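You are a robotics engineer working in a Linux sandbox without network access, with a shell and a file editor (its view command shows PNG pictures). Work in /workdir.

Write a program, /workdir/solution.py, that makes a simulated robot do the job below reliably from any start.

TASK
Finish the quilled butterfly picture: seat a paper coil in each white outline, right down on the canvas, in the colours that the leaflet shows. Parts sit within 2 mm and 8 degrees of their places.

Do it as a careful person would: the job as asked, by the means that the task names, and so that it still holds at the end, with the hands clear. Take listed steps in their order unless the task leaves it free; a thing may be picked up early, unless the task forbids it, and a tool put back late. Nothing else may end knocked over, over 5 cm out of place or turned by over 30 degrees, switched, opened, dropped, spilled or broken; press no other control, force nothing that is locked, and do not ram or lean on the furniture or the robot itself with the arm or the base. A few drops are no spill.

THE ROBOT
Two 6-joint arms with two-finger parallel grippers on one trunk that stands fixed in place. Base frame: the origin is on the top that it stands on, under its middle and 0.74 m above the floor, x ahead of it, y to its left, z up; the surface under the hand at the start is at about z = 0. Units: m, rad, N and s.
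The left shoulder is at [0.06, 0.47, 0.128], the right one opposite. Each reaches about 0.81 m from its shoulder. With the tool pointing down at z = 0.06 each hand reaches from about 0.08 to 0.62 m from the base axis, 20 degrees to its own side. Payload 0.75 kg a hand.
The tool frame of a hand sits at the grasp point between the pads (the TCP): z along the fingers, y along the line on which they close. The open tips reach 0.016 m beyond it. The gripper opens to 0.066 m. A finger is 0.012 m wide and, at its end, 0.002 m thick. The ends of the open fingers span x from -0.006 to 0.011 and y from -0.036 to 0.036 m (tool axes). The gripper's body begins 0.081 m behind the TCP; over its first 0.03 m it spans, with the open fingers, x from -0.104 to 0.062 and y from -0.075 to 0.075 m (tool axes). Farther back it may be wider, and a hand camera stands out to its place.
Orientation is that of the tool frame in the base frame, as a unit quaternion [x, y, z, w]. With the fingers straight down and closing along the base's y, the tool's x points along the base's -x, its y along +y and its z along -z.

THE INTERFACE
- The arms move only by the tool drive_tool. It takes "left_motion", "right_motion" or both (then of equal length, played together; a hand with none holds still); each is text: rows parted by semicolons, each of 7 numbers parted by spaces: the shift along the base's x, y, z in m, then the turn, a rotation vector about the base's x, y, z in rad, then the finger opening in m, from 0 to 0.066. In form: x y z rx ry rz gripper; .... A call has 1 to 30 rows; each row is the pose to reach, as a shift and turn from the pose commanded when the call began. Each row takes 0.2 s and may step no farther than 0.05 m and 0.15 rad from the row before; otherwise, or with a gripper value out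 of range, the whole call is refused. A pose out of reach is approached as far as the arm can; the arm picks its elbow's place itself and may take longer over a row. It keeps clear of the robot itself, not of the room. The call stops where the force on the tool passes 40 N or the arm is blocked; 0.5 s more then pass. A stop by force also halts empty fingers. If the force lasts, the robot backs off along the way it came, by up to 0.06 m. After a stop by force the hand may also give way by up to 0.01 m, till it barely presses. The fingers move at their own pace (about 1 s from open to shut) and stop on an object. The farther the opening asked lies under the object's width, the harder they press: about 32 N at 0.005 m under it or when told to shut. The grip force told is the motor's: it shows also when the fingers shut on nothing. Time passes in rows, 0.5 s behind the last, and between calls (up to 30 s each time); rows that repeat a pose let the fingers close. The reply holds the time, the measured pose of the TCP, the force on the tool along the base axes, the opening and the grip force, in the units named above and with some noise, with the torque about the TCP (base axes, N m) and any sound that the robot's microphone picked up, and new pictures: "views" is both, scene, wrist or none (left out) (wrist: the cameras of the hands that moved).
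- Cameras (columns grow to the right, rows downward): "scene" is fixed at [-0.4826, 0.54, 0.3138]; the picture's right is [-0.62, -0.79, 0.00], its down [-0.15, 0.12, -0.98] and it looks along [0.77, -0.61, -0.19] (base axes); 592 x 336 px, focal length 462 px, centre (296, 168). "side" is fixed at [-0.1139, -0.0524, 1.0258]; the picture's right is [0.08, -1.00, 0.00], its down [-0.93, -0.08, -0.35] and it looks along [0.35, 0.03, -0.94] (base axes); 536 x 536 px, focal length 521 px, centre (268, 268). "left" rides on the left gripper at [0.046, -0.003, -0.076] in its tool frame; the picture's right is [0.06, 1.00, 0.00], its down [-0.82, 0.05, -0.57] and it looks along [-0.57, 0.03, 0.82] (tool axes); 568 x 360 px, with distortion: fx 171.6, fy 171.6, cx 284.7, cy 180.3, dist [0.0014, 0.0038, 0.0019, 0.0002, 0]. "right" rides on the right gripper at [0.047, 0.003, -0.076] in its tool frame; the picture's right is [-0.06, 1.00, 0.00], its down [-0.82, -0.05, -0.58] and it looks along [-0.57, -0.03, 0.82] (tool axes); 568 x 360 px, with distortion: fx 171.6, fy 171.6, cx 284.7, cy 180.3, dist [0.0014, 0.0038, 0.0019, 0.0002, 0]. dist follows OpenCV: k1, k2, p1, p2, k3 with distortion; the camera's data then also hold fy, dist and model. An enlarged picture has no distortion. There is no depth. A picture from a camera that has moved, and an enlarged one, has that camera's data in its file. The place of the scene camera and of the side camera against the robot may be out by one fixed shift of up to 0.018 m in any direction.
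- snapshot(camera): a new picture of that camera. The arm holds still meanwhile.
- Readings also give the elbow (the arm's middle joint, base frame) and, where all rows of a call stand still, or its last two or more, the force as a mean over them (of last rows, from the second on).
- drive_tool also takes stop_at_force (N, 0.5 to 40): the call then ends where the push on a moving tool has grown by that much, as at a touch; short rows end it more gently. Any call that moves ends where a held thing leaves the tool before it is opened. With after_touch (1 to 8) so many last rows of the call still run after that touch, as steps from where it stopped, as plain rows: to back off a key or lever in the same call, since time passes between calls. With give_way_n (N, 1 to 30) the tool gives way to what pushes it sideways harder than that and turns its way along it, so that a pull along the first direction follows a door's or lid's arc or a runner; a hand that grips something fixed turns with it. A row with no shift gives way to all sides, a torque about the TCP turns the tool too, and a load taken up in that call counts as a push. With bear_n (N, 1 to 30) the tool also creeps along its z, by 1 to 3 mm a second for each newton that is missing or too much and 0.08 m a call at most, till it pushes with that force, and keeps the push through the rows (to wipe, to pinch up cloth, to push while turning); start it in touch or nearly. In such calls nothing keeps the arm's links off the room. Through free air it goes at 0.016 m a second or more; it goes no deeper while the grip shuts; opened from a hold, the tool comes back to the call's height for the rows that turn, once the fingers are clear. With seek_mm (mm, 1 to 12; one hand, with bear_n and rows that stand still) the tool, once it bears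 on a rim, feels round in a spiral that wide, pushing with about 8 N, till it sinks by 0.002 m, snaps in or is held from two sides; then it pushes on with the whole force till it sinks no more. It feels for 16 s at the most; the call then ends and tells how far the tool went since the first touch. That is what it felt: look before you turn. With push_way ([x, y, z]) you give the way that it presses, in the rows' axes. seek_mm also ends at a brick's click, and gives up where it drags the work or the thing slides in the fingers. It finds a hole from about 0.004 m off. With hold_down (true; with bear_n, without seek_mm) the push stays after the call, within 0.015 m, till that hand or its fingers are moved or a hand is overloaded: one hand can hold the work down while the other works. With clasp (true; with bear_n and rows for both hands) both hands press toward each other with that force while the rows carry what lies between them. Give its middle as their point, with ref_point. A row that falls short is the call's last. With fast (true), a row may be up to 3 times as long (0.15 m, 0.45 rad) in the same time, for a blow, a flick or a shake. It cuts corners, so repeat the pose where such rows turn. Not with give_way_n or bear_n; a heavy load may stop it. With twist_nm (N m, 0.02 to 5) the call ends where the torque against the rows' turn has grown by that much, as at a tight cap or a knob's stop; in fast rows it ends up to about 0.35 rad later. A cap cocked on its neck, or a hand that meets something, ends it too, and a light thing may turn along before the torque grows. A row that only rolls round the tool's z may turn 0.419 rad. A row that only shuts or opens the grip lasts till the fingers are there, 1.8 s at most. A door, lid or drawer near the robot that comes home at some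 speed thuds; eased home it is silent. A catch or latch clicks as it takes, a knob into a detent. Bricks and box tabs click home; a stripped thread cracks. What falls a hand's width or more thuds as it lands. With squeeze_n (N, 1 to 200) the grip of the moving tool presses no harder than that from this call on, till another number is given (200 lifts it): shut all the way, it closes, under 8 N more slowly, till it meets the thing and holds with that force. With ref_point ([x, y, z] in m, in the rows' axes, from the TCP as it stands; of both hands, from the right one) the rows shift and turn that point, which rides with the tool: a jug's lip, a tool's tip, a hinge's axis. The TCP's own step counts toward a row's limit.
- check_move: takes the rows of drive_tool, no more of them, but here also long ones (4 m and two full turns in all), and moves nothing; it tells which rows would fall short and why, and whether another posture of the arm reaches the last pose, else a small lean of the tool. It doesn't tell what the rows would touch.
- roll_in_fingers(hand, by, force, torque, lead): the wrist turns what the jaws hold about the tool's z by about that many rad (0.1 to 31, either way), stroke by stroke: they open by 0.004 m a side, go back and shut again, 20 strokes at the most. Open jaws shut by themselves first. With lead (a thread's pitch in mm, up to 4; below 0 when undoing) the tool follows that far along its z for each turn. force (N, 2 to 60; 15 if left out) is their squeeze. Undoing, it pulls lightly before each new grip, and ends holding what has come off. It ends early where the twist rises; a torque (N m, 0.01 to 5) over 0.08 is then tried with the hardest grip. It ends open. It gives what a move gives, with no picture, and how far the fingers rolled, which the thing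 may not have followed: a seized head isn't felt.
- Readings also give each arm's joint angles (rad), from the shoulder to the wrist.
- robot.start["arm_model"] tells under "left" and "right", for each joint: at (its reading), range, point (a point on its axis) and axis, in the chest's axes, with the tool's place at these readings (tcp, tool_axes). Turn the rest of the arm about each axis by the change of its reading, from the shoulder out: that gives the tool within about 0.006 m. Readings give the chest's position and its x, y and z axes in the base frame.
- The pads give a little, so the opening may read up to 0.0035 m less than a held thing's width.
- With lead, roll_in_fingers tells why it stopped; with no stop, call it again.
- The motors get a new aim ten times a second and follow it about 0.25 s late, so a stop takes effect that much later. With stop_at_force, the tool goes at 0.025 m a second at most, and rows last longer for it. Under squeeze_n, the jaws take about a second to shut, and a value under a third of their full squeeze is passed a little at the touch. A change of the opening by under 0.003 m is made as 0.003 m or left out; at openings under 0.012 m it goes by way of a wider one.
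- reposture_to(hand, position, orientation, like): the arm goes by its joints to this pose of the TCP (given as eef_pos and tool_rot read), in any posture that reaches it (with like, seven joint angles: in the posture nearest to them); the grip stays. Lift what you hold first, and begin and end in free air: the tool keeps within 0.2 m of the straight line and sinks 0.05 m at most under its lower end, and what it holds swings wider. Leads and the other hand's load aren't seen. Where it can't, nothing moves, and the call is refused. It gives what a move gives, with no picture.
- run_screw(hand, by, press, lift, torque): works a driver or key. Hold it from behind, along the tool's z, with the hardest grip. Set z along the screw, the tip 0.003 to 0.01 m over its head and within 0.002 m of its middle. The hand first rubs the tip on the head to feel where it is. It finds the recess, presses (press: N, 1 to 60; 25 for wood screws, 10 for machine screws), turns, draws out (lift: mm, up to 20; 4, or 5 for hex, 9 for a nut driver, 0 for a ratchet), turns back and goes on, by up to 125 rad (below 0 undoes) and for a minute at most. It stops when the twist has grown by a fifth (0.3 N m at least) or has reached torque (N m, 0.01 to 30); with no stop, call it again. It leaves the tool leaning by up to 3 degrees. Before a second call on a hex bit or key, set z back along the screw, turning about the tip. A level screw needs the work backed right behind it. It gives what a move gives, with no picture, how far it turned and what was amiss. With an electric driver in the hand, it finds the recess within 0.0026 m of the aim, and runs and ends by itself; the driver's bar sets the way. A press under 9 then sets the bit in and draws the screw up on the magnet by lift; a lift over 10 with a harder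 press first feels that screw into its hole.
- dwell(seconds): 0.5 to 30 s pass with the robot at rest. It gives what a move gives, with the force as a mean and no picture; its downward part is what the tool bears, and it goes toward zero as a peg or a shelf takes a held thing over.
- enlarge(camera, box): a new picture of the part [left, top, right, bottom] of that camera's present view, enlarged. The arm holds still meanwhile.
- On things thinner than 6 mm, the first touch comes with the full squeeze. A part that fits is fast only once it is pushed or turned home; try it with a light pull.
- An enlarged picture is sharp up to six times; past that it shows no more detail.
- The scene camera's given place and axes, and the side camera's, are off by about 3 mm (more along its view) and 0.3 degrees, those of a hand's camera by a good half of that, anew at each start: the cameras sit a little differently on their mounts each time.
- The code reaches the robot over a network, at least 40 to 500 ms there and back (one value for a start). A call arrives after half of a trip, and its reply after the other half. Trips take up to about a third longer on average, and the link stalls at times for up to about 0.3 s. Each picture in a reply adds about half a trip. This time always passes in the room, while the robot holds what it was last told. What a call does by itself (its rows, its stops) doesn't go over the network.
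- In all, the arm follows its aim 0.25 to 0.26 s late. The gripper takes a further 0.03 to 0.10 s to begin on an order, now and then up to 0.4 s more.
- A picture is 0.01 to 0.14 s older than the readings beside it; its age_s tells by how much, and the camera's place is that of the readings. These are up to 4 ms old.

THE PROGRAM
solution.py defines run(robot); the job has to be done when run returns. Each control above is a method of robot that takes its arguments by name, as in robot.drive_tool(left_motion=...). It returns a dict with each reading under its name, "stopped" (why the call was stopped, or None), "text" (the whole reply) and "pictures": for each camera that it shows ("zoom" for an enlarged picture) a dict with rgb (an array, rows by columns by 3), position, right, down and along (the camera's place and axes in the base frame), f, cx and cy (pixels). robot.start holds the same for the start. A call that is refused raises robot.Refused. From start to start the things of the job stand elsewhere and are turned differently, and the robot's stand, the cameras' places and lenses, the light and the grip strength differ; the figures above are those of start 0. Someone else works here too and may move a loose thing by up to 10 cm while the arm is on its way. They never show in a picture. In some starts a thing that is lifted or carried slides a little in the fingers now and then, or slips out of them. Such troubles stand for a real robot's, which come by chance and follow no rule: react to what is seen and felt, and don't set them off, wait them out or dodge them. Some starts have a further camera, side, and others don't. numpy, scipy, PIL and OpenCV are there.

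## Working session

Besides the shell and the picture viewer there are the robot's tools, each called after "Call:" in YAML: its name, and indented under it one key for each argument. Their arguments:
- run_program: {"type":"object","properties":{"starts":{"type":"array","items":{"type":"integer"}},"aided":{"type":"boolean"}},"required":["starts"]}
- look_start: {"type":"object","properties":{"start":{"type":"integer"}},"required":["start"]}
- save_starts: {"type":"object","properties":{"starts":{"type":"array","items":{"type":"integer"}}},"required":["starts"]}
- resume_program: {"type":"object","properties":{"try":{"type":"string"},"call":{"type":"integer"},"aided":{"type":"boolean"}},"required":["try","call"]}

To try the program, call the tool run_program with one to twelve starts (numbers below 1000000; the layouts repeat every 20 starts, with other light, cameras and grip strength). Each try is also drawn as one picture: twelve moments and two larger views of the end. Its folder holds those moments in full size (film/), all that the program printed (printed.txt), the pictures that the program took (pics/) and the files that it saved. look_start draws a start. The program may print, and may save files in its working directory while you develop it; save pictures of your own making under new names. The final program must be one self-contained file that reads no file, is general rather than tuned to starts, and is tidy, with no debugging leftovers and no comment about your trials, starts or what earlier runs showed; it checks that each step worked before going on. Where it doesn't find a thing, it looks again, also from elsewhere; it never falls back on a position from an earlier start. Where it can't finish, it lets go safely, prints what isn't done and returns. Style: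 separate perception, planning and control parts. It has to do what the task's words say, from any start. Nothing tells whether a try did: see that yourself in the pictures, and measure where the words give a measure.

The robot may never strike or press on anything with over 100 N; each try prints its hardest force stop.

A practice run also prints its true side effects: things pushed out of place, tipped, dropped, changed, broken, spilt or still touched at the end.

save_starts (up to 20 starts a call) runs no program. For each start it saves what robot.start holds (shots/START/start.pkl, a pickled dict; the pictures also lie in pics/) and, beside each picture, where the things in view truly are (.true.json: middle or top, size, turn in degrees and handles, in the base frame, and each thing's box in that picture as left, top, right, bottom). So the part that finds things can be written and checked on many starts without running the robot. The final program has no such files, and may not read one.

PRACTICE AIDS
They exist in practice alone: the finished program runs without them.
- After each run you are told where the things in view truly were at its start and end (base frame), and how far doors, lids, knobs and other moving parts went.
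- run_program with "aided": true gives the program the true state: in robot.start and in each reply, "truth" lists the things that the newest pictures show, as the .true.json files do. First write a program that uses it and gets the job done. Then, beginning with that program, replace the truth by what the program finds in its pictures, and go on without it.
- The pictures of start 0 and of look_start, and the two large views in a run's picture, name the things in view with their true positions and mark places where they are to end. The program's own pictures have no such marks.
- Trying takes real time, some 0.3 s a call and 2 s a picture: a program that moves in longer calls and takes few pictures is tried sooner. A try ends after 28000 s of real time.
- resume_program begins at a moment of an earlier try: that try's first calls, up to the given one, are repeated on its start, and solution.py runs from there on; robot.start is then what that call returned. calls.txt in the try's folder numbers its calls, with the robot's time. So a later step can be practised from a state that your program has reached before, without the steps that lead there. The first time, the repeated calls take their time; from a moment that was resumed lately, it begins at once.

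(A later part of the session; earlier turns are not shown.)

```bash
cd /workdir && cat src/c_coil.py src/c0_spiral.py
```

```text
# ======================================================================================================
# Perception: coils by their colours and shapes
# ======================================================================================================

# Shares of red, green and blue in each colour of paper, plain, in glare and in shade, and in what lies round it.
PAPERS = {'yellow': ((0.495, 0.386, 0.119), (0.42, 0.42, 0.16), (0.53, 0.39, 0.08)),
          'orange': ((0.56, 0.30, 0.14), (0.53, 0.32, 0.15), (0.65, 0.25, 0.10)),
          'pink': ((0.465, 0.225, 0.31), (0.42, 0.25, 0.33), (0.52, 0.19, 0.29)),
          'purple': ((0.33, 0.205, 0.465), (0.345, 0.22, 0.435), (0.32, 0.17, 0.51)),
          'green': ((0.30, 0.49, 0.21), (0.32, 0.47, 0.21), (0.27, 0.56, 0.17))}
GROUNDS = {'canvas': (CANVAS_BLUE,), 'wood': ((0.43, 0.342, 0.228),), 'grey': ((0.335, 0.335, 0.33),),
           'red': ((0.62, 0.17, 0.21),)}


@dataclass(eq=False)
class Coil:
    kind: Kind
    colour: str
    pose: np.ndarray
    doubt: float = 0.0
    failures: int = 0

    @property
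    def middle(self):
        return carry(self.pose, (self.kind.centre, 0.0, COIL_HEIGHT / 2))

    def corners(self):
        return carry(self.pose, self.kind.body.corners())

    def distance(self, points):
        local, body = carry(inverse(self.pose), points), self.kind.body
        beside = (local[..., :2] @ body.normals.T - (body.points * body.normals).sum(1)).max(-1)
        return np.maximum(beside, local[..., 2] - COIL_HEIGHT)


def chroma(rgb):
    smooth = cv2.GaussianBlur(rgb, (0, 0), 0.8) + 3
    return smooth / smooth.sum(-1, keepdims=True)


def colour_distance(shares, shades):
    return np.min([norm(shares - np.float32(shade)) for shade in shades], 0)


def filled(image, pixel):
    """The image with the dark gaps between the turns of a coil closed. pixel is the length that a pixel covers."""
    size = int(np.clip(2.2 * MM / pixel, 2, 24)) | 1
    return cv2.morphologyEx(image, cv2.MORPH_CLOSE, cv2.getStructuringElement(cv2.MORPH_ELLIPSE, (size, size)))


def likenesses(view, pixel):
    """For each colour of paper or ground, a map from 1 where a pixel clearly has it to -1 where it clearly hasn't."""
    shares = chroma(view.rgb)
    distances = {name: colour_distance(shares, shades) for name, shades in {**PAPERS, **GROUNDS}.items()}
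    nearest, second = np.sort(list(distances.values()), 0)[:2]
    maps = {name: np.clip((np.where(distance > nearest, nearest, second) - distance) / 0.06, -1, 1)
            for name, distance in distances.items()}
    # Knots in the wood have the hue of orange paper, but they are much darker than their surroundings.
    red = filled(np.clip(view.rgb[..., 0], 1, 255).astype(np.uint8), pixel)
    around = cv2.medianBlur(red, int(np.clip(0.04 / pixel, 9, 201)) | 1)
    maps['orange'] = np.minimum(maps['orange'], np.maximum(6 * (red / around - 0.62), -1).astype(np.float32))
    return maps


def paper_contrast(view, colour):
    """A channel that is linear in the picture's values, so that blur does not shift its edges, and in which only
    this colour of paper stands out from white and from the canvas."""
    white = np.full(3, 1 / 3)
    clutter = 10 * np.outer(white, white) + np.outer(CANVAS_BLUE, CANVAS_BLUE) + 3e-4 * np.eye(3)
    weights = unit(np.linalg.solve(clutter, PAPERS[colour][0] - white))
    return cv2.GaussianBlur(view.rgb @ weights.astype(np.float32), (0, 0), 0.8)


def fit_coil(view, coil, spread, search, bodies=(), exact=False):
    """The pose of a coil from the border of its colour, starting from its expected pose; None if it isn't there.

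    An exact fit needs the canvas behind the coil."""
    shares = chroma(view.rgb)
    hidden = view.fingers | view.shadow(bodies)
    inside = shares[view.shadow([coil.corners()]) & ~hidden]
    paper = inside[colour_distance(inside, PAPERS[coil.colour]) < 0.08]
    if len(paper) < 20 + 0.2 * len(inside):
        return None
    if exact:
        channel, strength = paper_contrast(view, coil.colour), 1.5
    else:
        channel, strength = -colour_distance(shares, [*PAPERS[coil.colour], np.median(paper, 0)]), 0.012
    channel = np.where(hidden, np.nan, filled(channel, view.pixel_size(coil.middle)))
    spread = spread if coil.kind.symmetry else np.r_[spread[:5], 0.001]
    fit = fit_edges(view, channel, coil.kind.body, coil.pose, coil.middle, spread, search, strength, 0.5 * MM)
    return fit if fit.matched > 12 and fit.share > 0.6 else None


def match_shape(view, likeness, hidden, kind, point):
    """The upright pose near the point at which a coil of this kind covers its colour best, and how well (up to 1)."""
    cell, half = 0.8 * MM, 52
    grid = table_grid(point[:2] - 70.5 * cell, point[:2] + 70 * cell, cell, point[2])
    seen = view.sample((~hidden).astype(np.float32), grid)
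    paper = cv2.morphologyEx(view.sample(likeness, grid, -1), cv2.MORPH_CLOSE, np.ones((3, 3), np.uint8)) * seen
    blurred = cv2.GaussianBlur(paper, (0, 0), 1.5)
    best = (-np.inf,)
    for yaw in np.arange(0, 2 * np.pi / kind.symmetry, 0.08) if kind.symmetry else [0.0]:
        pose = planar(*point[:2], yaw, point[2] - COIL_HEIGHT / 2) @ rigid((-kind.centre, 0.0, 0.0))
        corners = (view.cast(view.project(carry(pose, kind.body.corners())), point[2]) - point)[:, :2] / cell + half
        shape = np.zeros((2 * half + 1,) * 2, np.uint8)
        cv2.fillConvexPoly(shape, cv2.convexHull(np.round(16 * corners).astype(np.int32)), 1, shift=4)
        _, score, _, place = cv2.minMaxLoc(cv2.matchTemplate(blurred, shape.astype(np.float32), cv2.TM_CCORR))
        if score > best[0]:
            best = (score, pose, shape, place)
    _, pose, shape, (column, row) = best
    paper, seen = (image[row:row + len(shape), column:column + len(shape)] for image in (paper, seen))
    beside = cv2.distanceTransform(1 - shape, cv2.DIST_L2, 3) * cell
    quality = paper[shape > 0].mean() - paper[(beside > 2 * MM) & (beside < 6 * MM)].clip(0).mean()
    return rigid(grid[row + half, column + half] - point) @ pose, quality * (seen[beside < 2 * MM].mean() > 0.93)


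def shows_paper(view, coil):
    """Whether there is paper of the coil's colour where the coil is thought to be."""
    inside = chroma(view.rgb)[view.shadow([coil.corners()])]
    return (colour_distance(inside, PAPERS[coil.colour]) < 0.06).mean() > 0.3


def find_coils(view, wanted, ground, bodies=()):
    """The coils of the wanted kinds and colours that the view shows whole.

    ground gives the height of what lies under a point, and the bodies hide what is behind them."""
    hidden = view.fingers | view.shadow(bodies, 3 * MM)
    typical = view.pixel_size(view.cast(np.flip(hidden.shape) * (0.5, 0.3), COIL_HEIGHT))
    maps, found = likenesses(view, typical), []
    for colour in {colour for _, colour in wanted}:
        mask = filled(((maps[colour] > 0.3) & ~hidden).astype(np.uint8), typical)
        _, _, stats, centroids = cv2.connectedComponentsWithStats(mask)
        for area, centroid in zip(stats[1:, cv2.CC_STAT_AREA], centroids[1:]):
            point = view.cast(centroid, ground(view.cast(centroid, CANVAS_TOP + COIL_HEIGHT / 2)) + COIL_HEIGHT / 2)
            pixel = view.pixel_size(point)
            if area * pixel ** 2 < 120 * MM ** 2 or pixel > 1.8 * MM or view.eye[2] < 0.55 * norm(view.eye - point):
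                continue
            matches = [(*match_shape(view, maps[colour], hidden, kind, point), kind)
                       for kind, its_colour in wanted if its_colour == colour]
            pose, quality, kind = max(matches, key=lambda match: match[1])
            if quality > 0.25:
                coil = Coil(kind, colour, pose)
                fit = fit_coil(view, coil, spreads(2 * MM, 0.5 * MM, 0.003, 0.1), 2.5 * MM, bodies)
                pose = levelled(fit.pose, pose[2, 3]) if fit else pose
                found.append(Coil(kind, colour, pose, pixel / quality ** 2))
    return found


# ======================================================================================================
# Perception: coils from close by, by the spirals on their faces
# ======================================================================================================

class Spiral:
    """The turns of paper on the face of a coil, as a pattern of pale lines on a grid in the coil's frame.

    Each turn is the contour, scaled down; sense is -1 for a coil that lies the other face up."""
    CELL = 0.35 * MM
    PITCH = 0.157

    def __init__(self, kind, sense):
        body = kind.body
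        self.grid = table_grid(body.points.min(0), body.points.max(0), self.CELL, COIL_HEIGHT)
        points = self.grid[..., :2] * (1, sense)
        support = (body.points * body.normals).sum(1) - 0.4 * MM
        scales = points @ body.normals.T / support
        scale, reach = scales.max(-1), support[scales.argmax(-1)]
        bearings = np.arctan2(body.points[:, 1], body.points[:, 0])
        sides = norm(body.points - np.roll(body.points, 1, 0))
        lead = np.unwrap(2 * np.pi * np.cumsum(sides) / sides.sum() - bearings)
        bearing = np.arctan2(points[..., 1], points[..., 0])
        ahead, at_tip = (np.interp(angle, bearings, lead, period=2 * np.pi) for angle in (bearing, 0.0))
        turns = scale / self.PITCH - kind.spiral_phase - (bearing + ahead - at_tip) / (2 * np.pi)
        beside = np.where(scale < 1, np.minimum(np.abs(turns - np.round(turns)) * self.PITCH, 1 - scale), scale - 1)
        lines = np.exp(-0.5 * (beside * reach / (0.45 * MM)) ** 2)
        self.face = (1 - scale) * reach > 0.5 * MM
        self.lines = np.float32((lines - cv2.GaussianBlur(lines, (0, 0), 1.2 * MM / self.CELL)) * self.face)

    def match(self, view, image, pose, search):
        """Shifts the face in its own plane to where it fits the image best, and gives the score and the pose."""
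        margin = int(search / self.CELL)
        low, high = self.grid[0, 0, :2] - margin * self.CELL, self.grid[-1, -1, :2] + (margin + 0.5) * self.CELL
        plane = view.sample(image, carry(pose, table_grid(low, high, self.CELL, COIL_HEIGHT)))
        _, score, _, place = cv2.minMaxLoc(cv2.matchTemplate(plane, self.lines, cv2.TM_CCORR))
        return score, pose @ rigid((*np.subtract(place, margin) * self.CELL, 0.0))

    def refine(self, view, image, pose, spread):
        """The best correlation of the lines with the image near the pose, and the pose that has it."""
        points, wanted = carry(pose, self.grid[self.face]), self.lines[self.face]
        shown = view.shows(points)
        if shown.mean() < 0.4:
            return 0.0, pose
        points, wanted = points[shown], unit(wanted[shown] - wanted[shown].mean())
        pivot = points.mean(0)

        def misses(step):
            pixels = view.project(carry(nudged(np.eye(4), step * spread, pivot), points))
            values = map_coordinates(image, pixels.T[::-1], order=1, output=float)
            return np.r_[unit(values - values.mean()) - wanted, 0.02 * step]

        best = least_squares(misses, np.zeros(6), max_nfev=15, ftol=1e-4)
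        return 1 - best.cost, nudged(pose, best.x * spread, pivot)


SPIRALS = {kind: (Spiral(kind, 1), Spiral(kind, -1)) for kind in KINDS}


def pale_lines(view, point):
    pixel, grey = view.pixel_size(point), np.log(view.rgb.max(2) + 10)
    lines = cv2.GaussianBlur(grey, (0, 0), 0.25 * MM / pixel) - cv2.GaussianBlur(grey, (0, 0), 1.2 * MM / pixel)
    lines[view.fingers] = 0
    return lines


def face_colour(view, kind, pose):
    """The colour of paper that comes nearest to what the view shows on the face of a coil at that pose."""
    points = carry(pose, SPIRALS[kind][0].grid[SPIRALS[kind][0].face])
    rgb = view.sample(view.rgb, points[None])[0, view.shows(points)].mean(0) + 3
    return min(PAPERS, key=lambda colour: colour_distance(rgb / rgb.sum(), PAPERS[colour]))


def fit_spiral(view, coil, spread):
    """The pose of a coil that is within the spread of where it is thought to be; None if it isn't there."""
    def steps(limit, step):
        return step * np.arange(-int(limit / step), int(limit / step) + 1)

    kind, image = coil.kind, pale_lines(view, coil.middle)
    coarse = np.clip(image, -image.std(), image.std())
    yaws, tilts = steps(spread[5] if kind.symmetry else 0.0, 0.06), steps(spread[3], 0.12)
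    guesses = [coil.pose @ rigid(kind.face, (roll, pitch, 0.0)) @ planar(0, 0, yaw) @ rigid(-kind.face) @ same
               for yaw in yaws for roll in tilts for pitch in tilts for same in kind.equivalents]
    for spiral in SPIRALS[kind]:
        _, pose = max((spiral.match(view, coarse, guess, spread[0]) for guess in guesses), key=lambda match: match[0])
        score, pose = spiral.refine(view, image, pose, np.r_[spread[:5], spread[5] if kind.symmetry else 1.0])
        fit_spiral.score = score if spiral is SPIRALS[kind][0] else max(score, fit_spiral.score)  #D
        if score > 0.6 and face_colour(view, kind, pose) == coil.colour:
            turn = yaw_of(inverse(coil.pose) @ pose)
            unseen = turn - wrap(turn * kind.symmetry) / kind.symmetry if kind.symmetry else turn
            return pose @ planar(0, 0, -unseen)
    return None


def follow_coil(view, coil, *choices):
    """Updates the coil's pose with the first of the spreads that finds it, and tells whether one did."""
    for spread in choices:
        pose = fit_spiral(view, coil, spread)
        note('spiral', kind=coil.kind.name, colour=coil.colour, before=coil.pose, pose=pose, spread=spread)  #D
        print('   ', ncall(), 'spiral %.2f' % fit_spiral.score, pose is not None and offset(coil.pose, pose) * U)  #D
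        if pose is not None:
            coil.pose = pose
            return True
    return False


def foot_height(coil, goal):
    """How far the highest point of the coil's foot is above where the goal has the foot."""
    return carry(inverse(goal) @ coil.pose, at_height(coil.kind.body.points, 0.0))[:, 2].max()


def looks_seated(view, coil, goal):
    """Whether the coil lies level on the canvas in its outline. One that rests on the wall is higher or tips."""
    face = carry(goal, coil.kind.face)
    aside = view.cast(view.project(carry(coil.pose, coil.kind.face)), face[2]) - face
    print('    seated? aside %.1f tilt %.1f foot %.1f' % (norm(aside) * 1e3, 57.3 * tilt_of(inverse(goal) @ coil.pose), foot_height(coil, goal) * 1e3))  #D
    return norm(aside) < 2.5 * MM and tilt_of(inverse(goal) @ coil.pose) < 0.07 and foot_height(coil, goal) < 3.3 * MM
```

```bash
cd /workdir && cat src/c1_leaflet.py src/c2_scene.py
```

```text
# ======================================================================================================
# Perception: the leaflet
# ======================================================================================================

def blue_print(view, canvas):
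    """The border of the largest blue area other than the canvas, or None."""
    half = CANVAS_SIZE / 2
    slab = carry(canvas, box_corners((-half[0], half[0]), (-half[1], half[1]), (0.0, CANVAS_TOP)))
    shares = chroma(view.rgb)
    blue = (shares[..., 2] > shares[..., 0] + 0.06) & (shares[..., 1] > shares[..., 0]) & ~view.shadow([slab], 0.01)
    blue = cv2.morphologyEx((blue & ~view.fingers).astype(np.uint8), cv2.MORPH_OPEN, np.ones((3, 3), np.uint8))
    borders = cv2.findContours(blue, cv2.RETR_EXTERNAL, cv2.CHAIN_APPROX_NONE)[0]
    border = max(borders, key=cv2.contourArea, default=None)
    return cv2.convexHull(border)[:, 0] if border is not None and cv2.contourArea(border) > 600 else None


def print_corners(view, border):
    """The four corners of the print, from its lower left one on and counter-clockwise, or None."""
    corners = cv2.approxPolyDP(border, 0.025 * cv2.arcLength(border, True), True)[:, 0].astype(np.float32)
    if len(corners) != 4 or cv2.contourArea(corners) < 0.94 * cv2.contourArea(border):
        return None
    if cv2.contourArea(corners, oriented=True) > 0:
        corners = corners[::-1]
    heights = unit(at_height((corners - view.centre) / view.focal, 1.0)) @ view.camera[2, :3]
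    return np.roll(corners, -np.argmin(heights + np.roll(heights, -1)), 0)


def fit_leaflet(view, corners):
    """Where the leaflet stands on the table."""
    def misses(place):
        drawn = at_height(PRINT_SCALE * CANVAS_CORNERS, 0.0)
        return (view.project(carry(planar(*place) @ PRINT_POSE, drawn)) - corners).ravel()

    guess = view.cast(corners.mean(0), PRINT_POSE[2, 3])
    return planar(*least_squares(misses, (*guess[:2], -np.pi / 2), x_scale=(0.01, 0.01, 0.1)).x)


def read_leaflet(view, border):
    """The leaflet's pose and the colour that it shows for each outline, or None if the print is not seen whole."""
    corners = print_corners(view, border)
    cut = cv2.dilate(np.pad(view.fingers[1:-1, 1:-1], 1, constant_values=True).astype(np.uint8), None)
    if corners is None or cut[border[:, 1], border[:, 0]].any():
        return None
    homography = cv2.getPerspectiveTransform(np.float32(CANVAS_CORNERS), corners)
    shares, colours = chroma(view.rgb), []
    for kind, pose in PATTERN:
        inside = carry(pose, at_height(0.3 * kind.body.points, 0.0))[None, :, :2]
        pixels = cv2.perspectiveTransform(inside, homography).astype(np.float32)
        shade = np.median(cv2.remap(shares, pixels[..., 0], pixels[..., 1], cv2.INTER_LINEAR)[0], 0)
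        distances = {name: colour_distance(shade, shades) for name, shades in {**PAPERS, **GROUNDS}.items()}
        colours.append(min(distances, key=distances.get))
        if colours[-1] not in PAPERS or distances[colours[-1]] > 0.06:
            return None
    return fit_leaflet(view, corners), colours


# ======================================================================================================
# What is known of the table
# ======================================================================================================

@dataclass(eq=False)
class Outline:
    kind: Kind
    pose: np.ndarray
    colour: str = None
    coil: Coil = None

    def takes(self, coil):
        return (coil.kind, coil.colour) == (self.kind, self.colour)


@dataclass
class Scene:
    calibration: Calibration
    outlines: list = field(default_factory=lambda: [Outline(kind, pose) for kind, pose in PATTERN])
    coils: list = field(default_factory=list)
    lost: list = field(default_factory=list)
    leaflet: np.ndarray = None

    def place_of(self, outline):
        return self.calibration.canvas @ outline.pose

    def wanted(self):
        return {(outline.kind, outline.colour) for outline in self.outlines}

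    def seated(self):
        return [outline.coil for outline in self.outlines if outline.coil]

    def loose(self):
        return [coil for coil in self.coils if coil not in self.seated()]

    def open_outlines(self):
        return [outline for outline in self.outlines if not outline.coil]

    def lacking(self):
        """The open outlines for which no coil is known, or only one that close looks keep missing."""
        spare, lacking = [coil for coil in self.loose() if self.losses(coil) < 2], []
        for outline in self.open_outlines():
            coil = next((coil for coil in spare if outline.takes(coil)), None)
            spare.remove(coil) if coil else lacking.append(outline)
        return lacking

    def lose(self, coil):
        self.coils.remove(coil)
        self.lost.append(coil)

    def losses(self, coil):
        """How often a coil like this one was missed at its place."""
        return sum(lost.colour == coil.colour and norm(lost.middle - coil.middle) < 0.015 for lost in self.lost)

    def is_covered(self, outline, spare):
        """Whether a loose coil other than the spared one lies in the way of the outline."""
        rim = carry(self.place_of(outline), at_height(outline.kind.body.points, 0.0))
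        return any(coil.distance(rim).min() < 1 * MM for coil in self.loose() if coil is not spare)

    def screens(self):
        return [] if self.leaflet is None else [carry(self.leaflet, LEAFLET_CORNERS)]

    def tops(self):
        """The parts of the coils that rise over the walls of the outlines."""
        parts = [(coil, np.clip(WALL_TOP + 3 * MM - coil.pose[2, 3], 0.0, COIL_HEIGHT)) for coil in self.coils]
        return [carry(coil.pose, Prism(coil.kind.body.points, None, foot, COIL_HEIGHT).corners()) for coil, foot in parts]

    def update(self, view):
        """Takes in the coils that the view shows, and forgets loose ones that are no longer where they were."""
        confirmed = []
        for seen in find_coils(view, self.wanted(), self.ground, self.screens()):
            known = next((coil for coil in self.coils if (coil.kind, coil.colour) == (seen.kind, seen.colour)
                          and norm(coil.middle - seen.middle) < 0.022), None)
            if known is None:
                seen.failures = self.losses(seen)
                self.coils.append(seen)
            elif known in self.loose() and seen.doubt < 1.5 * known.doubt:
                known.pose, known.doubt = seen.pose, seen.doubt
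            confirmed.append(known or seen)
        for coil in self.loose():
            if (coil not in confirmed and view.pixel_size(coil.middle) < 1.2 * MM and view.shows(coil.corners()).all()
                    and not shows_paper(view, coil)):
                self.coils.remove(coil)

    def locate(self, view, coil):
        """Updates a loose coil from a close view, and tells whether the view shows it.

        It may have been turned, or have tipped on a wall. Seen too flat for its spiral, it is known by its edges."""
        seen = replace(coil)
        if not follow_coil(view, seen, spreads(8 * MM, 1 * MM, 0.02, 0.19), spreads(0.02, 2 * MM, 0.05, np.pi),
                           spreads(0.012, 5 * MM, 0.37, 0.37)):
            alike = [other.corners() for other in self.coils if other is not coil and other.colour == coil.colour]
            fit = fit_coil(view, coil, spreads(6 * MM, 0.5 * MM, 0.005, 0.15), 6 * MM, alike)
            print('    edges', fit and (fit.visible, round(fit.share, 2)), fit and offset(coil.pose, fit.pose) * U)  #D
            STAT.append('e')  #D
            if fit is None:
                return False
            seen.pose = fit.pose
        if any(norm(other.middle - seen.middle) < 0.012 for other in self.coils if other is not coil):
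            return False
        coil.pose, coil.doubt = levelled(seen.pose, seen.middle[2] - COIL_HEIGHT / 2), 0.0
        return True

    def canvas_in(self, view, expected):
        """The canvas as this view shows it, since it has play in its frame and the calibration is not exact."""
        fit = fit_canvas(view, expected, spreads(1.5 * MM, 1 * MM, 0.004, 0.004), 2.5 * MM, self.tops(), 12)
        note('canvas', before=expected, pose=fit and fit.pose, bodies=self.tops())  #D
        print('    canvas', fit and (fit.visible, round(fit.share, 2)), fit and offset(expected @ inverse(fit.pose) @ rigid(fit.pivot), rigid(fit.pivot)) * U)  #D
        if not fit: STAT.append('c')  #D
        return fit.pose if fit else expected

    def check_seat(self, view, canvas, outline, coil):
        """Enters the coil as seated if the view, in which the canvas has that pose, shows it so. Tells whether it does."""
        goal = canvas @ outline.pose
        seen = replace(coil, pose=goal)
        if not (follow_coil(view, seen, spreads(4 * MM, 3 * MM, 0.1, 0.05)) and looks_seated(view, seen, goal)):
            return False
        outline.coil, coil.pose = coil, self.place_of(outline)
        return True

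    def ground(self, point):
        """The height of the table, the frame or the canvas under the point."""
        canvas = self.calibration.canvas
        beyond = (np.abs(carry(inverse(canvas), point)[:2]) - CANVAS_SIZE / 2).max()
        return canvas[2, 3] + (CANVAS_TOP if beyond < 0 else FRAME_TOP if beyond < FRAME_WIDTH else 0.0)

    def fixtures(self):
        """The canvas and the leaflet as solids."""
        if not any(self.calibration.sightings.values()):
            return []
        half, outer = CANVAS_SIZE / 2, CANVAS_SIZE / 2 + FRAME_WIDTH
        boxes = [box_corners((-half[0], half[0]), (-half[1], half[1]), (0.0, CANVAS_TOP)),
                 box_corners((-outer[0], outer[0]), (-outer[1], outer[1]), (0.0, FRAME_TOP))]
        solids = [solid(carry(self.calibration.canvas, box)) for box in boxes]
        return solids + ([] if self.leaflet is None else [solid(carry(self.leaflet, LEAFLET_CORNERS))])

    def free_spots(self, coil):
        """Places on the table or on the bare canvas with room for the coil and the fingers, from the middle out."""
        spots = table_grid((0.1, -0.3), (0.45, 0.3), 0.01, 0.0).reshape(-1, 3)
        local = carry(inverse(self.calibration.canvas), spots)[:, :2]
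        beyond = (np.abs(local) - CANVAS_SIZE / 2).max(1)
        walls = norm(local[:, None] - np.vstack([WALLS.points[::4], TRIMMINGS])).min(1)
        radius = norm(coil.kind.body.points).max() + 4 * MM
        spots[:, 2] = np.where(beyond < 0, CANVAS_TOP, 0.0) + self.calibration.canvas[2, 3] * (beyond < 0)
        free = np.where(beyond < 0, (walls > radius) & (beyond < -0.02), beyond > FRAME_WIDTH + radius)
        for faces in self.fixtures()[2:]:
            free &= distance_to(faces, spots) > radius + 0.01
        for other in self.coils:
            if other is not coil:
                free &= other.distance(spots + (0, 0, 0.005)) > radius + 0.006
        chosen = []
        for spot in spots[free][np.argsort(norm(spots[free, :2] - (0.27, 0.0)))]:
            if len(chosen) < 24 and all(norm(spot - other) > 0.045 for other in chosen):
                chosen.append(spot)
        return np.array(chosen)
```

```bash
cd /workdir && cat src/a_base.py
```

```text
"""Seats the paper coils of a quilled butterfly picture in their outlines.

The hand cameras find the canvas, whose raised outlines also serve as the target on which both arms are
calibrated. The leaflet gives the colours. Each coil is taken by its upper half, measured in the fingers,
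lined up over its outline and lowered into it; a last look at every outline checks the work.

Lengths are in metres and angles in radians. A pose is a 4 x 4 matrix.
"""
from contextlib import suppress
from dataclasses import dataclass, field, replace

import cv2
import numpy as np
from scipy.ndimage import map_coordinates
from scipy.optimize import least_squares, linear_sum_assignment
from scipy.spatial import ConvexHull
from scipy.spatial.transform import Rotation

MM = 0.001
HANDS = ('left', 'right')


# ======================================================================================================
# Geometry
# ======================================================================================================

def rigid(shift=(0.0, 0.0, 0.0), turn=(0.0, 0.0, 0.0)):
    pose = np.eye(4)
    pose[:3, :3] = cv2.Rodrigues(np.array(turn, float))[0]
    pose[:3, 3] = shift
    return pose


def planar(x, y, yaw, z=0.0):
    return rigid((x, y, z), (0.0, 0.0, yaw))


def raised(pose, height):
    return rigid((0.0, 0.0, height)) @ pose


def nudged(pose, step, pivot):
    """The pose turned by step[3:] about the pivot and shifted by step[:3]."""
    return rigid(pivot + step[:3], step[3:]) @ rigid(-pivot) @ pose


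def inverse(pose):
    return np.linalg.inv(pose)


def carry(pose, points):
    return np.asarray(points) @ np.swapaxes(pose[..., :3, :3], -1, -2) + (
        pose[..., None, :3, 3] if pose.ndim > 2 else pose[:3, 3])


def turn_of(pose):
    turns = pose[..., :3, :3]
    return Rotation.from_matrix(turns.reshape(-1, 3, 3)).as_rotvec().reshape(turns.shape[:-1])


def offset(pose, goal):
    """The shift and the turn, in the base axes, that lead from pose to goal."""
    turn = goal[..., :3, :3] @ np.swapaxes(pose[..., :3, :3], -1, -2)
    return np.concatenate([goal[..., :3, 3] - pose[..., :3, 3], turn_of(turn)], -1)


def yaw_of(pose):
    return np.arctan2(pose[1, 0], pose[0, 0])


def levelled(pose, z):
    return planar(*pose[:2, 3], yaw_of(pose), z)


def tilt_of(pose):
    return np.arccos(np.clip(pose[2, 2], -1.0, 1.0))


def wrap(angle):
    return (angle + np.pi) % (2 * np.pi) - np.pi


def norm(vectors):
    return np.linalg.norm(vectors, axis=-1)


def unit(vectors):
    return vectors / np.maximum(norm(vectors), 1e-12)[..., None]


def heading(angle):
    return np.stack([np.cos(angle), np.sin(angle)], -1)


def at_height(points, z):
    return np.concatenate([points, np.broadcast_to(z, points.shape[:-1])[..., None]], -1)


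def box_corners(xs, ys, zs):
    return np.array([(x, y, z) for x in xs for y in ys for z in zs], float)


@dataclass
class Prism:
    """An upright body: points of its contour, their outward normals, and the heights of foot and top."""
    points: np.ndarray
    normals: np.ndarray
    foot: float
    top: float

    def corners(self):
        return np.vstack([at_height(self.points, self.foot), at_height(self.points, self.top)])

    def facing(self, eye):
        return ((eye[:2] - self.points) * self.normals).sum(1) > 0

    def silhouette(self, eye):
        """The edge that bounds the body as seen from above, its foot in front and its top behind, with normals."""
        return at_height(self.points, np.where(self.facing(eye), self.foot, self.top)), at_height(self.normals, 0.0)


class Wall(Prism):
    """A thin wall. Its sides may be as dark as the ground, so only the far edge of its top is trusted."""

    def silhouette(self, eye):
        behind = ~self.facing(eye)
        return at_height(self.points[behind], self.top), at_height(self.normals[behind], 0.0)


def round_contour(radius):
    normals = heading(np.linspace(0, 2 * np.pi, 48, endpoint=False))
    return radius * normals, normals


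def drop_contour(radius, length, tip):
    """A teardrop whose round end lies about the origin and whose tip points along x."""
    flank = np.arccos((radius - tip) / length)
    back = heading(np.linspace(flank, 2 * np.pi - flank, 24))
    front = heading(np.linspace(-flank, flank, 5))
    arc, point = radius * back, tip * front + (length, 0.0)
    points = [arc, np.linspace(arc[-1], point[0], 14)[1:-1], point, np.linspace(point[-1], arc[0], 14)[1:-1]]
    return np.vstack(points), np.vstack([back, np.tile(back[-1], (12, 1)), front, np.tile(back[0], (12, 1))])


def lens_contour(half_width, half_length, tip):
    """A leaf shape about the origin with its tips along x."""
    bulge = half_width - tip
    radius = (half_length ** 2 + bulge ** 2) / (2 * bulge)
    span = np.arcsin(half_length / radius)
    side = heading(np.pi / 2 + np.linspace(-span, span, 26)[1:-1])
    end = heading(np.linspace(np.pi / 2 + span, 3 * np.pi / 2 - span, 5))
    points = np.vstack([(radius + tip) * side - (0.0, radius - bulge), tip * end - (half_length, 0.0)])
    normals = np.vstack([side, end])
    return np.vstack([points, -points]), np.vstack([normals, -normals])


# ======================================================================================================
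# The kit: shapes of the coils and the pattern of the outlines
# ======================================================================================================

COIL_HEIGHT = 15 * MM
CANVAS_SIZE = np.array([0.24, 0.20])
CANVAS_CORNERS = CANVAS_SIZE / 2 * [(-1, -1), (1, -1), (1, 1), (-1, 1)]
CANVAS_TOP = 16.8 * MM
WALL_TOP = 22 * MM
WALL_HEIGHT = WALL_TOP - CANVAS_TOP
WALL_THICKNESS = 1.06 * MM
FRAME_WIDTH = 17 * MM
FRAME_TOP = 12 * MM


@dataclass(eq=False)
class Kind:
    """A shape of coil. Its origin is the middle of its foot where it is widest.

    Its equivalents are turns that leave the shape as it is; symmetry counts them, with 0 for any turn."""
    name: str
    contour: object
    coil_sizes: tuple
    wall_sizes: tuple
    symmetry: int
    spiral_phase: float

    def __post_init__(self):
        self.body = Prism(*self.contour(*np.multiply(self.coil_sizes, MM)), 0.0, COIL_HEIGHT)
        self.wall = self.contour(*np.multiply(self.wall_sizes, MM))
        self.width = 2 * self.coil_sizes[0] * MM
        self.centre = (self.body.points[:, 0].min() + self.body.points[:, 0].max()) / 2
        self.face = np.array([self.centre, 0.0, COIL_HEIGHT])
        count = self.symmetry or 8
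        self.equivalents = np.array([planar(0, 0, 2 * np.pi * k / count) for k in range(count)])


ROUND = Kind('round', round_contour, (10.92,), (12.21,), 0, 0.0)
PETAL = Kind('petal', drop_contour, (12.95, 31.05, 1.6), (14.31, 31.24, 2.93), 1, 0.0)
WING = Kind('wing', drop_contour, (10.42, 19.75, 1.65), (11.77, 19.98, 2.94), 1, 0.02)
LEAF = Kind('leaf', lens_contour, (10.31, 24.6, 1.25), (11.69, 24.78, 2.52), 2, 0.108)
KINDS = (ROUND, PETAL, WING, LEAF)

# Kind, place (mm to the right of and above the middle of the canvas) and direction (degrees) of each outline.
FLOWER = np.array([-42.4, 22.4])
PATTERN = [(kind, planar(*np.multiply(place, MM), np.radians(angle), CANVAS_TOP)) for kind, place, angle in (
    [(ROUND, FLOWER, 0)]
    + [(PETAL, FLOWER + 52.2 * heading(np.radians(a)), a + 180) for a in range(30, 360, 60)]
    + [(WING, (53.67, 57.63), -50), (WING, (99.12, 36.43), 180)]
    + [(LEAF, (47.2, -52.23), 34.8), (LEAF, (-25.33, -75.28), -10.2)])]


def wall_faces():
    """Both faces of all outline walls, in the frame of the canvas."""
    points = np.vstack([carry(pose, at_height(kind.wall[0], 0.0))[:, :2] for kind, pose in PATTERN])
    normals = np.vstack([kind.wall[1] @ pose[:2, :2].T for kind, pose in PATTERN])
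    normals = np.vstack([normals, -normals])
    return Wall(np.vstack([points, points]) + normals * WALL_THICKNESS / 2, normals, CANVAS_TOP, WALL_TOP)


WALLS = wall_faces()
# The stem and the butterfly's body: raised lines that hold no coil.
TRIMMINGS = MM * np.vstack([np.linspace((-8, -30), (12, -90), 12), np.linspace((66, 20), (86, 72), 10)])

# The leaflet leans on its stand. Its origin is the middle of its foot, with x to its right and y away.
LEAFLET_CORNERS = np.array([(x, y, z) for x in (-0.21, 0.21) for y, z in ((0, 0), (0.193, 0), (0.135, 0.265), (0.193, 0.265))])
PRINT_POSE = rigid((-0.064, 0.075, 0.12), (1.058, 0.0, 0.0))
PRINT_SCALE = 1.09


# ======================================================================================================
# The robot's build
# ======================================================================================================

FULL_OPENING = 0.066
TIP_LENGTH = 0.016


def finger_corners(side, opening):
    """Corners of the hull of one finger, in the tool frame."""
    tip = box_corners((-0.005, 0.008), (0.0005, 0.003), (TIP_LENGTH,))
    root = box_corners((-0.024, 0.029), (0.0005, 0.036), (-0.058,))
    return (np.vstack([tip, root]) + (0.0, opening / 2, 0.0)) * (1, side, 1)


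class Chain:
    """Kinematics of one arm. Joint angles and poses may come in batches."""

    def __init__(self, start, hand):
        model = start['arm_model'][hand]
        chest = np.array(start['chest position'])
        self.used = np.flatnonzero(norm(np.array(model['axis'])) > 0.5)
        self.count = len(model['axis'])
        self.zero = np.array(model['at'])[self.used]
        self.limits = np.array(model['range'])[self.used]
        self.axes = unit(np.array(model['axis'])[self.used])
        self.points = np.array(model['point'])[self.used] + chest
        self.shoulder = self.points[1]
        self.home = rigid(model['tcp'] + chest, turn_of(np.array(model['tool_axes']).T))
        self.screws = np.zeros((len(self.used), 4, 4))
        for screw, axis, point in zip(self.screws, self.axes, self.points):
            screw[:3, :3] = np.cross(np.eye(3), axis)
            screw[:3, 3] = np.cross(point, axis)

    def frames(self, q):
        """The tool's pose, a point on each joint's axis and the directions of those axes."""
        angles = (np.asarray(q) - self.zero)[..., None, None]
        moves = np.eye(4) + np.sin(angles) * self.screws + (1 - np.cos(angles)) * (self.screws @ self.screws)
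        link, points, axes = np.eye(4), [], []
        for j in range(len(self.zero)):
            link = link @ moves[..., j, :, :]
            points.append(link[..., :3, :3] @ self.points[j] + link[..., :3, 3])
            axes.append(link[..., :3, :3] @ self.axes[j])
        return link @ self.home, np.stack(points, -2), np.stack(axes, -2)

    def tool(self, q):
        return self.frames(q)[0]

    def jacobian(self, q):
        tool, points, axes = self.frames(q)
        columns = np.concatenate([np.cross(axes, tool[..., None, :3, 3] - points), axes], -1)
        return np.swapaxes(columns, -1, -2)

    def guess(self, pose):
        """A posture with the elbow up and the hand turned about as in the pose."""
        def bearing(tool):
            wrist = tool[..., :3, 3] - 0.2 * tool[..., :3, 2] - self.shoulder
            return np.arctan2(wrist[..., 1], wrist[..., 0])

        def yaw(tool):
            return np.arctan2(-tool[..., 0, 1], tool[..., 1, 1])

        swing = wrap(bearing(pose) - bearing(self.home))
        q = np.tile(self.zero, pose.shape[:-2] + (1,))
        q[..., 0] += swing * np.sign(self.axes[0, 2])
        q[..., 5] += (yaw(pose) - yaw(self.home) - swing) * np.sign(self.axes[5, 2])
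        return q

    def solve(self, pose, near=None):
        """Joint angles for the pose, and whether they reach it."""
        q = self.guess(pose) if near is None else np.array(np.broadcast_to(near, pose.shape[:-2] + (6,)))
        for _ in range(25):
            error = offset(self.tool(q), pose)
            if np.abs(error).max() < 1e-6:
                break
            jacobian = self.jacobian(q)
            transposed = np.swapaxes(jacobian, -1, -2)
            step = np.linalg.solve(transposed @ jacobian + 1e-5 * np.eye(6), transposed @ error[..., None])[..., 0]
            q = q + step / np.maximum(1.0, 2.5 * np.abs(step).max(-1, keepdims=True))
        if near is None:
            q = wrap(q)
        return q, np.abs(error).max(-1) < 1e-4

    def gravity(self, q):
        """The torque with which the arm's weight turns each joint, roughly."""
        tool, points, axes = self.frames(q)
        shoulder, elbow, wrist = points[..., 1, :], points[..., 2, :], points[..., 4, :]
        masses = ((1, 0.8, (shoulder + elbow) / 2), (1, 0.3, elbow), (2, 0.6, (elbow + wrist) / 2),
                  (5, 0.9, 0.55 * wrist + 0.45 * tool[..., :3, 3]))
        torque = 0.0
        for last, mass, centre in masses:
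            moment = np.cross(centre[..., None, :] - points, (0.0, 0.0, -9.8 * mass))
            torque = torque + (moment * axes).sum(-1) * (np.arange(6) <= last)
        return torque


def hand_pose(point, yaw, lean=0.0):
    """The tool at a point, fingers down and then leant about the line on which they close.

    The hand camera looks toward the yaw, and a positive lean swings the fingertips that way too."""
    return planar(*point[:2], yaw, point[2]) @ rigid(turn=(0.0, np.pi - lean, 0.0))
```

```bash
cd /workdir && cat src/b_see.py
```

```text
# ======================================================================================================
# Perception: pictures and the fit of known shapes to their edges
# ======================================================================================================

def camera_pose(picture):
    axes = np.array([picture['right'], picture['down'], picture['along']]).T
    return rigid(picture['position'], turn_of(axes))


class View:
    """An enlarged picture of a hand camera, with the calibrated poses of that camera and of its tool."""

    def __init__(self, picture, gains, hand, q, camera, tool, opening):
        self.rgb = (picture['rgb'] * gains).astype(np.float32)
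        self.focal = float(picture['f'])
        self.centre = np.array([picture['cx'], picture['cy']], float) - 0.5
        self.picture, self.hand, self.q, self.camera, self.tool, self.opening = picture, hand, q, camera, tool, opening
        self.eye = camera[:3, 3]
        self.fingers = self.shadow([carry(tool, finger_corners(side, opening)) for side in (-1, 1)], 1.5 * MM)

    def project(self, points):
        local = (points - self.eye) @ self.camera[:3, :3]
        return self.centre + self.focal * local[..., :2] / np.maximum(local[..., 2:], 1e-3)

    def cast(self, pixels, z):
        """Where the rays through the pixels meet the level plane at that height."""
        rays = at_height((pixels - self.centre) / self.focal, 1.0) @ self.camera[:3, :3].T
        return self.eye + rays * (z - self.eye[2]) / np.minimum(rays[..., 2:], -1e-3)

    def pixel_size(self, point):
        """The length that one pixel covers at that point."""
        return max((point - self.eye) @ self.camera[:3, 2], 0.01) / self.focal

    def shadow(self, bodies, margin=0.0):
        """Mask of what the convex bodies, given by their corners, cover of the picture."""
        mask = np.zeros(self.rgb.shape[:2], np.uint8)
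        for corners in bodies:
            if ((corners - self.eye) @ self.camera[:3, 2]).max() > 0:
                hull = cv2.convexHull(np.round(np.clip(self.project(corners), -2e4, 2e4)).astype(np.int32))
                cv2.fillConvexPoly(mask, hull, 1)
                if margin:
                    width = int(2 * margin / self.pixel_size(corners[0])) + 1
                    cv2.polylines(mask, [hull], True, 1, min(width, 60))
        return mask > 0

    def sample(self, image, points, outside=0):
        """Values of an image of this view at a grid of points."""
        pixels = np.clip(self.project(points), -1e4, 1e4).astype(np.float32)
        return cv2.remap(image, pixels[..., 0], pixels[..., 1], cv2.INTER_LINEAR, borderValue=outside)

    def shows(self, points):
        """Which of the points lie in the picture and not behind a finger."""
        return self.sample((~self.fingers).astype(np.float32), np.reshape(points, (1, -1, 3)))[0] > 0.99


@dataclass
class Fit:
    pose: np.ndarray
    pivot: np.ndarray
    information: np.ndarray
    visible: int
    matched: int

    @property
    def share(self):
        return self.matched / max(self.visible, 1)


def trace_edges(view, channel, points, normals, up, reach):
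    """The sharpest nearby fall of the channel across the contour: its pixel, its direction and its strength."""
    pixels = view.project(points)
    along = view.project(points + 1e-4 * np.cross(normals, up)) - pixels
    across = unit(along[:, ::-1] * (1, -1))
    across *= np.sign(((view.project(points + 1e-4 * normals) - pixels) * across).sum(1))[:, None]
    steps = np.arange(-reach - 1.0, reach + 1.01, 0.5)
    probes = pixels[:, None] + across[:, None] * steps[:, None]
    profile = map_coordinates(channel, [probes[..., 1], probes[..., 0]], order=1, cval=np.nan)
    fall = np.nan_to_num(profile[:, :-2] - profile[:, 2:])
    steps = steps[1:-1]
    best = (fall * np.exp(-0.5 * (steps / reach) ** 2))[:, 1:-1].argmax(1) + 1
    before, peak, after = (fall[np.arange(len(best)), best + k] for k in (-1, 0, 1))
    between = np.clip(0.5 * (before - after) / np.minimum(before - 2 * peak + after, -1e-6), -1, 1)
    visible = np.isfinite(profile[:, np.abs(np.arange(profile.shape[1]) - 2 * reach - 2) <= 4]).all(1)
    return pixels + across * (steps[best] + 0.5 * between)[:, None], across, np.where(visible, peak, np.nan)


def fit_edges(view, channel, prism, pose, pivot, spread, search, strength, tolerance):
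    """Moves a prism from its expected pose onto the falling edges of the channel (NaN where hidden).

    spread says how far it may be shifted and turned about the pivot, search how far off its edges may be
    at first, strength what counts as an edge and tolerance how near an edge has to end up to match."""
    prior = np.diag(np.asarray(spread, float) ** -2)
    pixel = view.pixel_size(pivot)
    last = max(3, int(round(2 * tolerance / pixel)))
    reaches = np.round(np.geomspace(np.clip(search / pixel, last, 40), last, 6)).astype(int)
    step, fitted = np.zeros(6), pose
    for reach in reaches:
        edge, normals = prism.silhouette(carry(inverse(fitted), view.eye))
        normals = normals @ fitted[:3, :3].T
        pixels, across, fall = trace_edges(view, channel, carry(fitted, edge), normals, fitted[:3, 2], reach)
        visible = np.isfinite(fall)
        found = np.nan_to_num(fall) > strength
        edge, pixels, across = edge[found], pixels[found], across[found]
        for _ in range(4):
            points = carry(fitted, edge)
            local = (points - view.eye) @ view.camera[:3, :3]
            error = ((view.project(points) - pixels) * across).sum(1)
            slope = np.c_[across, -(across * local[:, :2]).sum(1) / local[:, 2]] * view.focal / local[:, 2:]
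            slope = slope @ view.camera[:3, :3].T
            jacobian = np.c_[slope, np.cross(points - pivot - step[:3], slope)]
            weight = 1 / (1 + (error / (0.25 * reach)) ** 2) / (reach / 3) ** 2
            information = jacobian.T @ (weight[:, None] * jacobian)
            step = step - np.linalg.solve(information + prior, jacobian.T @ (weight * error) + prior @ step)
            fitted = nudged(pose, step, pivot)
    matched = np.abs(error) < max(1.0, tolerance / pixel)
    return Fit(fitted, pivot, information, int(visible.sum()), int(matched.sum()))


def masked(channel, hidden, blur=0.6):
    return np.where(hidden, np.nan, cv2.GaussianBlur(channel, (0, 0), blur))


def table_grid(low, high, cell, z):
    """Points of a level map whose rows run along y and whose columns run along x."""
    xs, ys = np.meshgrid(np.arange(low[0], high[0], cell), np.arange(low[1], high[1], cell))
    return at_height(np.stack([xs, ys], -1), z)


# ======================================================================================================
# Perception: the canvas, and the calibration of the arms on it
# ======================================================================================================

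CANVAS_BLUE = np.array([0.293, 0.318, 0.389])


def wall_ridges(view):
    """Thin pale lines on a blue or grey ground."""
    smooth = cv2.GaussianBlur(view.rgb, (0, 0), 0.6)
    size = int(np.clip(8 * MM * view.focal / max(view.eye[2], 0.05), 2, 20)) | 1
    ground = cv2.morphologyEx(smooth, cv2.MORPH_OPEN, np.ones((size + 2, size + 2), np.uint8))
    ridges = smooth.min(2) - ground.min(2)
    return np.clip(ridges - 10, 0, 50) * ((ground[..., 2] > 0.9 * ground[..., 0]) & ~view.fingers)


def match_canvas(view, centre, radius, yaws, heights, cell):
    """The level pose near the centre at which the pattern covers most of the pale lines."""
    ridges, half = wall_ridges(view), int(0.135 / cell)
    size = radius + half * cell
    templates = []
    for yaw in yaws:
        template = np.zeros((2 * half + 1,) * 2, np.float32)
        cells = np.round(WALLS.points @ planar(0, 0, yaw)[:2, :2].T / cell).astype(int) + half
        template[cells[:, 1], cells[:, 0]] = 1
        templates.append(cv2.GaussianBlur(template, (0, 0), 1.0))
    best = (-1.0, None)
    for z in heights:
        grid = table_grid(centre - size, centre + size, cell, WALL_TOP - 2 * MM + z)
        lines = cv2.GaussianBlur(view.sample(ridges, grid), (0, 0), 1.0)
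        for yaw, template in zip(yaws, templates):
            scores = cv2.matchTemplate(lines, template, cv2.TM_CCORR) / np.sqrt((lines ** 2).sum() + 1)
            _, score, _, (column, row) = cv2.minMaxLoc(scores)
            if score > best[0]:
                best = (score, planar(*grid[row + half, column + half, :2], yaw, z))
    return best[1]


def fit_canvas(view, pose, spread, search, bodies=(), least=40):
    """The pose of the canvas from at least so many edge points of its walls, or None. The bodies hide some."""
    channel = masked(view.rgb.min(2), view.fingers | view.shadow(bodies, 0.8 * MM))
    walls = carry(pose, at_height(WALLS.points, WALL_TOP))
    shown = view.shows(walls)
    if shown.sum() < least:
        return None
    pivot = walls[shown].mean(0)
    fit = fit_edges(view, channel, WALLS, pose, pivot, spread, search, 10.0, 0.3 * MM)
    return fit if fit.matched >= least and fit.share > 0.55 else None


def white_balance(view, canvas):
    """Gains for red, green and blue that give the canvas its known colour."""
    points = carry(canvas, table_grid(-0.45 * CANVAS_SIZE, 0.45 * CANVAS_SIZE, 5 * MM, CANVAS_TOP))
    gains = CANVAS_BLUE / np.median(view.sample(view.rgb, points).reshape(-1, 3)[view.shows(points)], 0)
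    return gains / gains.mean()


def spreads(shift, height, tilt, yaw):
    return np.array([shift, shift, height, tilt, tilt, yaw])


class Calibration:
    """Offsets of the joints and of the hand cameras, and the canvas pose, fitted to sightings of the canvas."""
    ARM_SPREAD = np.r_[0.02, 0.02, 0.02, 0.05, 0.04, 0.05, [2.5 * MM] * 3, [0.003] * 3]
    CANVAS_SPREAD = np.array([0.2, 0.2, 0.5, 1.5 * MM])
    MODEL_ERROR = spreads(0.7 * MM, 0.4 * MM, 0.003, 0.003)

    def __init__(self, chains, mounts):
        self.chains, self.mounts = chains, mounts
        self.spread = np.r_[self.ARM_SPREAD, self.ARM_SPREAD, self.CANVAS_SPREAD]
        self.expected = np.zeros(len(self.spread))
        self.values = self.expected.copy()
        self.sightings = {hand: [] for hand in HANDS}
        self.gains = {hand: np.ones(3) for hand in HANDS}

    def arm_values(self, hand, values=None):
        return (self.values if values is None else values)[12 * HANDS.index(hand):][:12]

    def offsets(self, hand):
        return self.arm_values(hand)[:6]

    def mount(self, hand, values=None):
        mine = self.arm_values(hand, values)
        return rigid(mine[6:9], mine[9:]) @ self.mounts[hand]

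    @property
    def canvas(self):
        return planar(*self.values[24:])

    def view(self, hand, picture, q, opening):
        tool = self.chains[hand].tool(q + self.offsets(hand))
        return View(picture, self.gains[hand], hand, q, tool @ self.mount(hand), tool, opening)

    def renew(self, view):
        """An earlier view under the present calibration."""
        return self.view(view.hand, view.picture, view.q, view.opening)

    def add(self, view, fit):
        if not any(self.sightings.values()):
            self.expected[24:27] = self.values[24:27] = *fit.pose[:2, 3], yaw_of(fit.pose)
        if not self.sightings[view.hand]:
            self.gains[view.hand] = white_balance(view, fit.pose)
        covariance = np.linalg.inv(fit.information + 1e-3 * np.eye(6)) + np.diag(self.MODEL_ERROR ** 2)
        whitening = np.linalg.inv(np.linalg.cholesky(covariance))
        seen = rigid(fit.pivot)
        self.sightings[view.hand].append((view.q, inverse(view.camera) @ seen, inverse(fit.pose) @ seen, whitening))
        self.values = least_squares(self._residuals, self.values, x_scale=self.spread, loss='soft_l1',
                                    f_scale=2.0, max_nfev=12, ftol=1e-4).x

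    def _residuals(self, values):
        parts = [(values - self.expected) / self.spread]
        for hand, sightings in self.sightings.items():
            if sightings:
                q, in_camera, on_canvas, whitening = map(np.array, zip(*sightings))
                cameras = self.chains[hand].tool(q + self.arm_values(hand, values)[:6]) @ self.mount(hand, values)
                errors = offset(cameras @ in_camera, planar(*values[24:]) @ on_canvas)
                parts.append((whitening @ errors[..., None]).ravel())
        return np.concatenate(parts)


def sight_canvas(view, expected, bodies=()):
    """Fits the canvas near its expected pose, or anywhere in front of the robot if there is none."""
    loose = spreads(0.02, 0.02, 0.06, 0.06)
    if expected is None:
        expected = match_canvas(view, np.array([0.28, 0.0]), 0.22, np.radians(np.arange(0, 360, 4)),
                                (-0.015, 0.0, 0.015), 2.5 * MM)
    else:
        fit = fit_canvas(view, expected, loose, 2.5 * MM, bodies)
        if fit and fit.share > 0.7:
            return fit
    pose = match_canvas(view, expected[:2, 3], 0.045, yaw_of(expected) + np.radians(np.arange(-6, 7, 2)),
                        np.arange(-0.024, 0.025, 0.006), 1.5 * MM)
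    return fit_canvas(view, pose, loose, 5 * MM, bodies)
```

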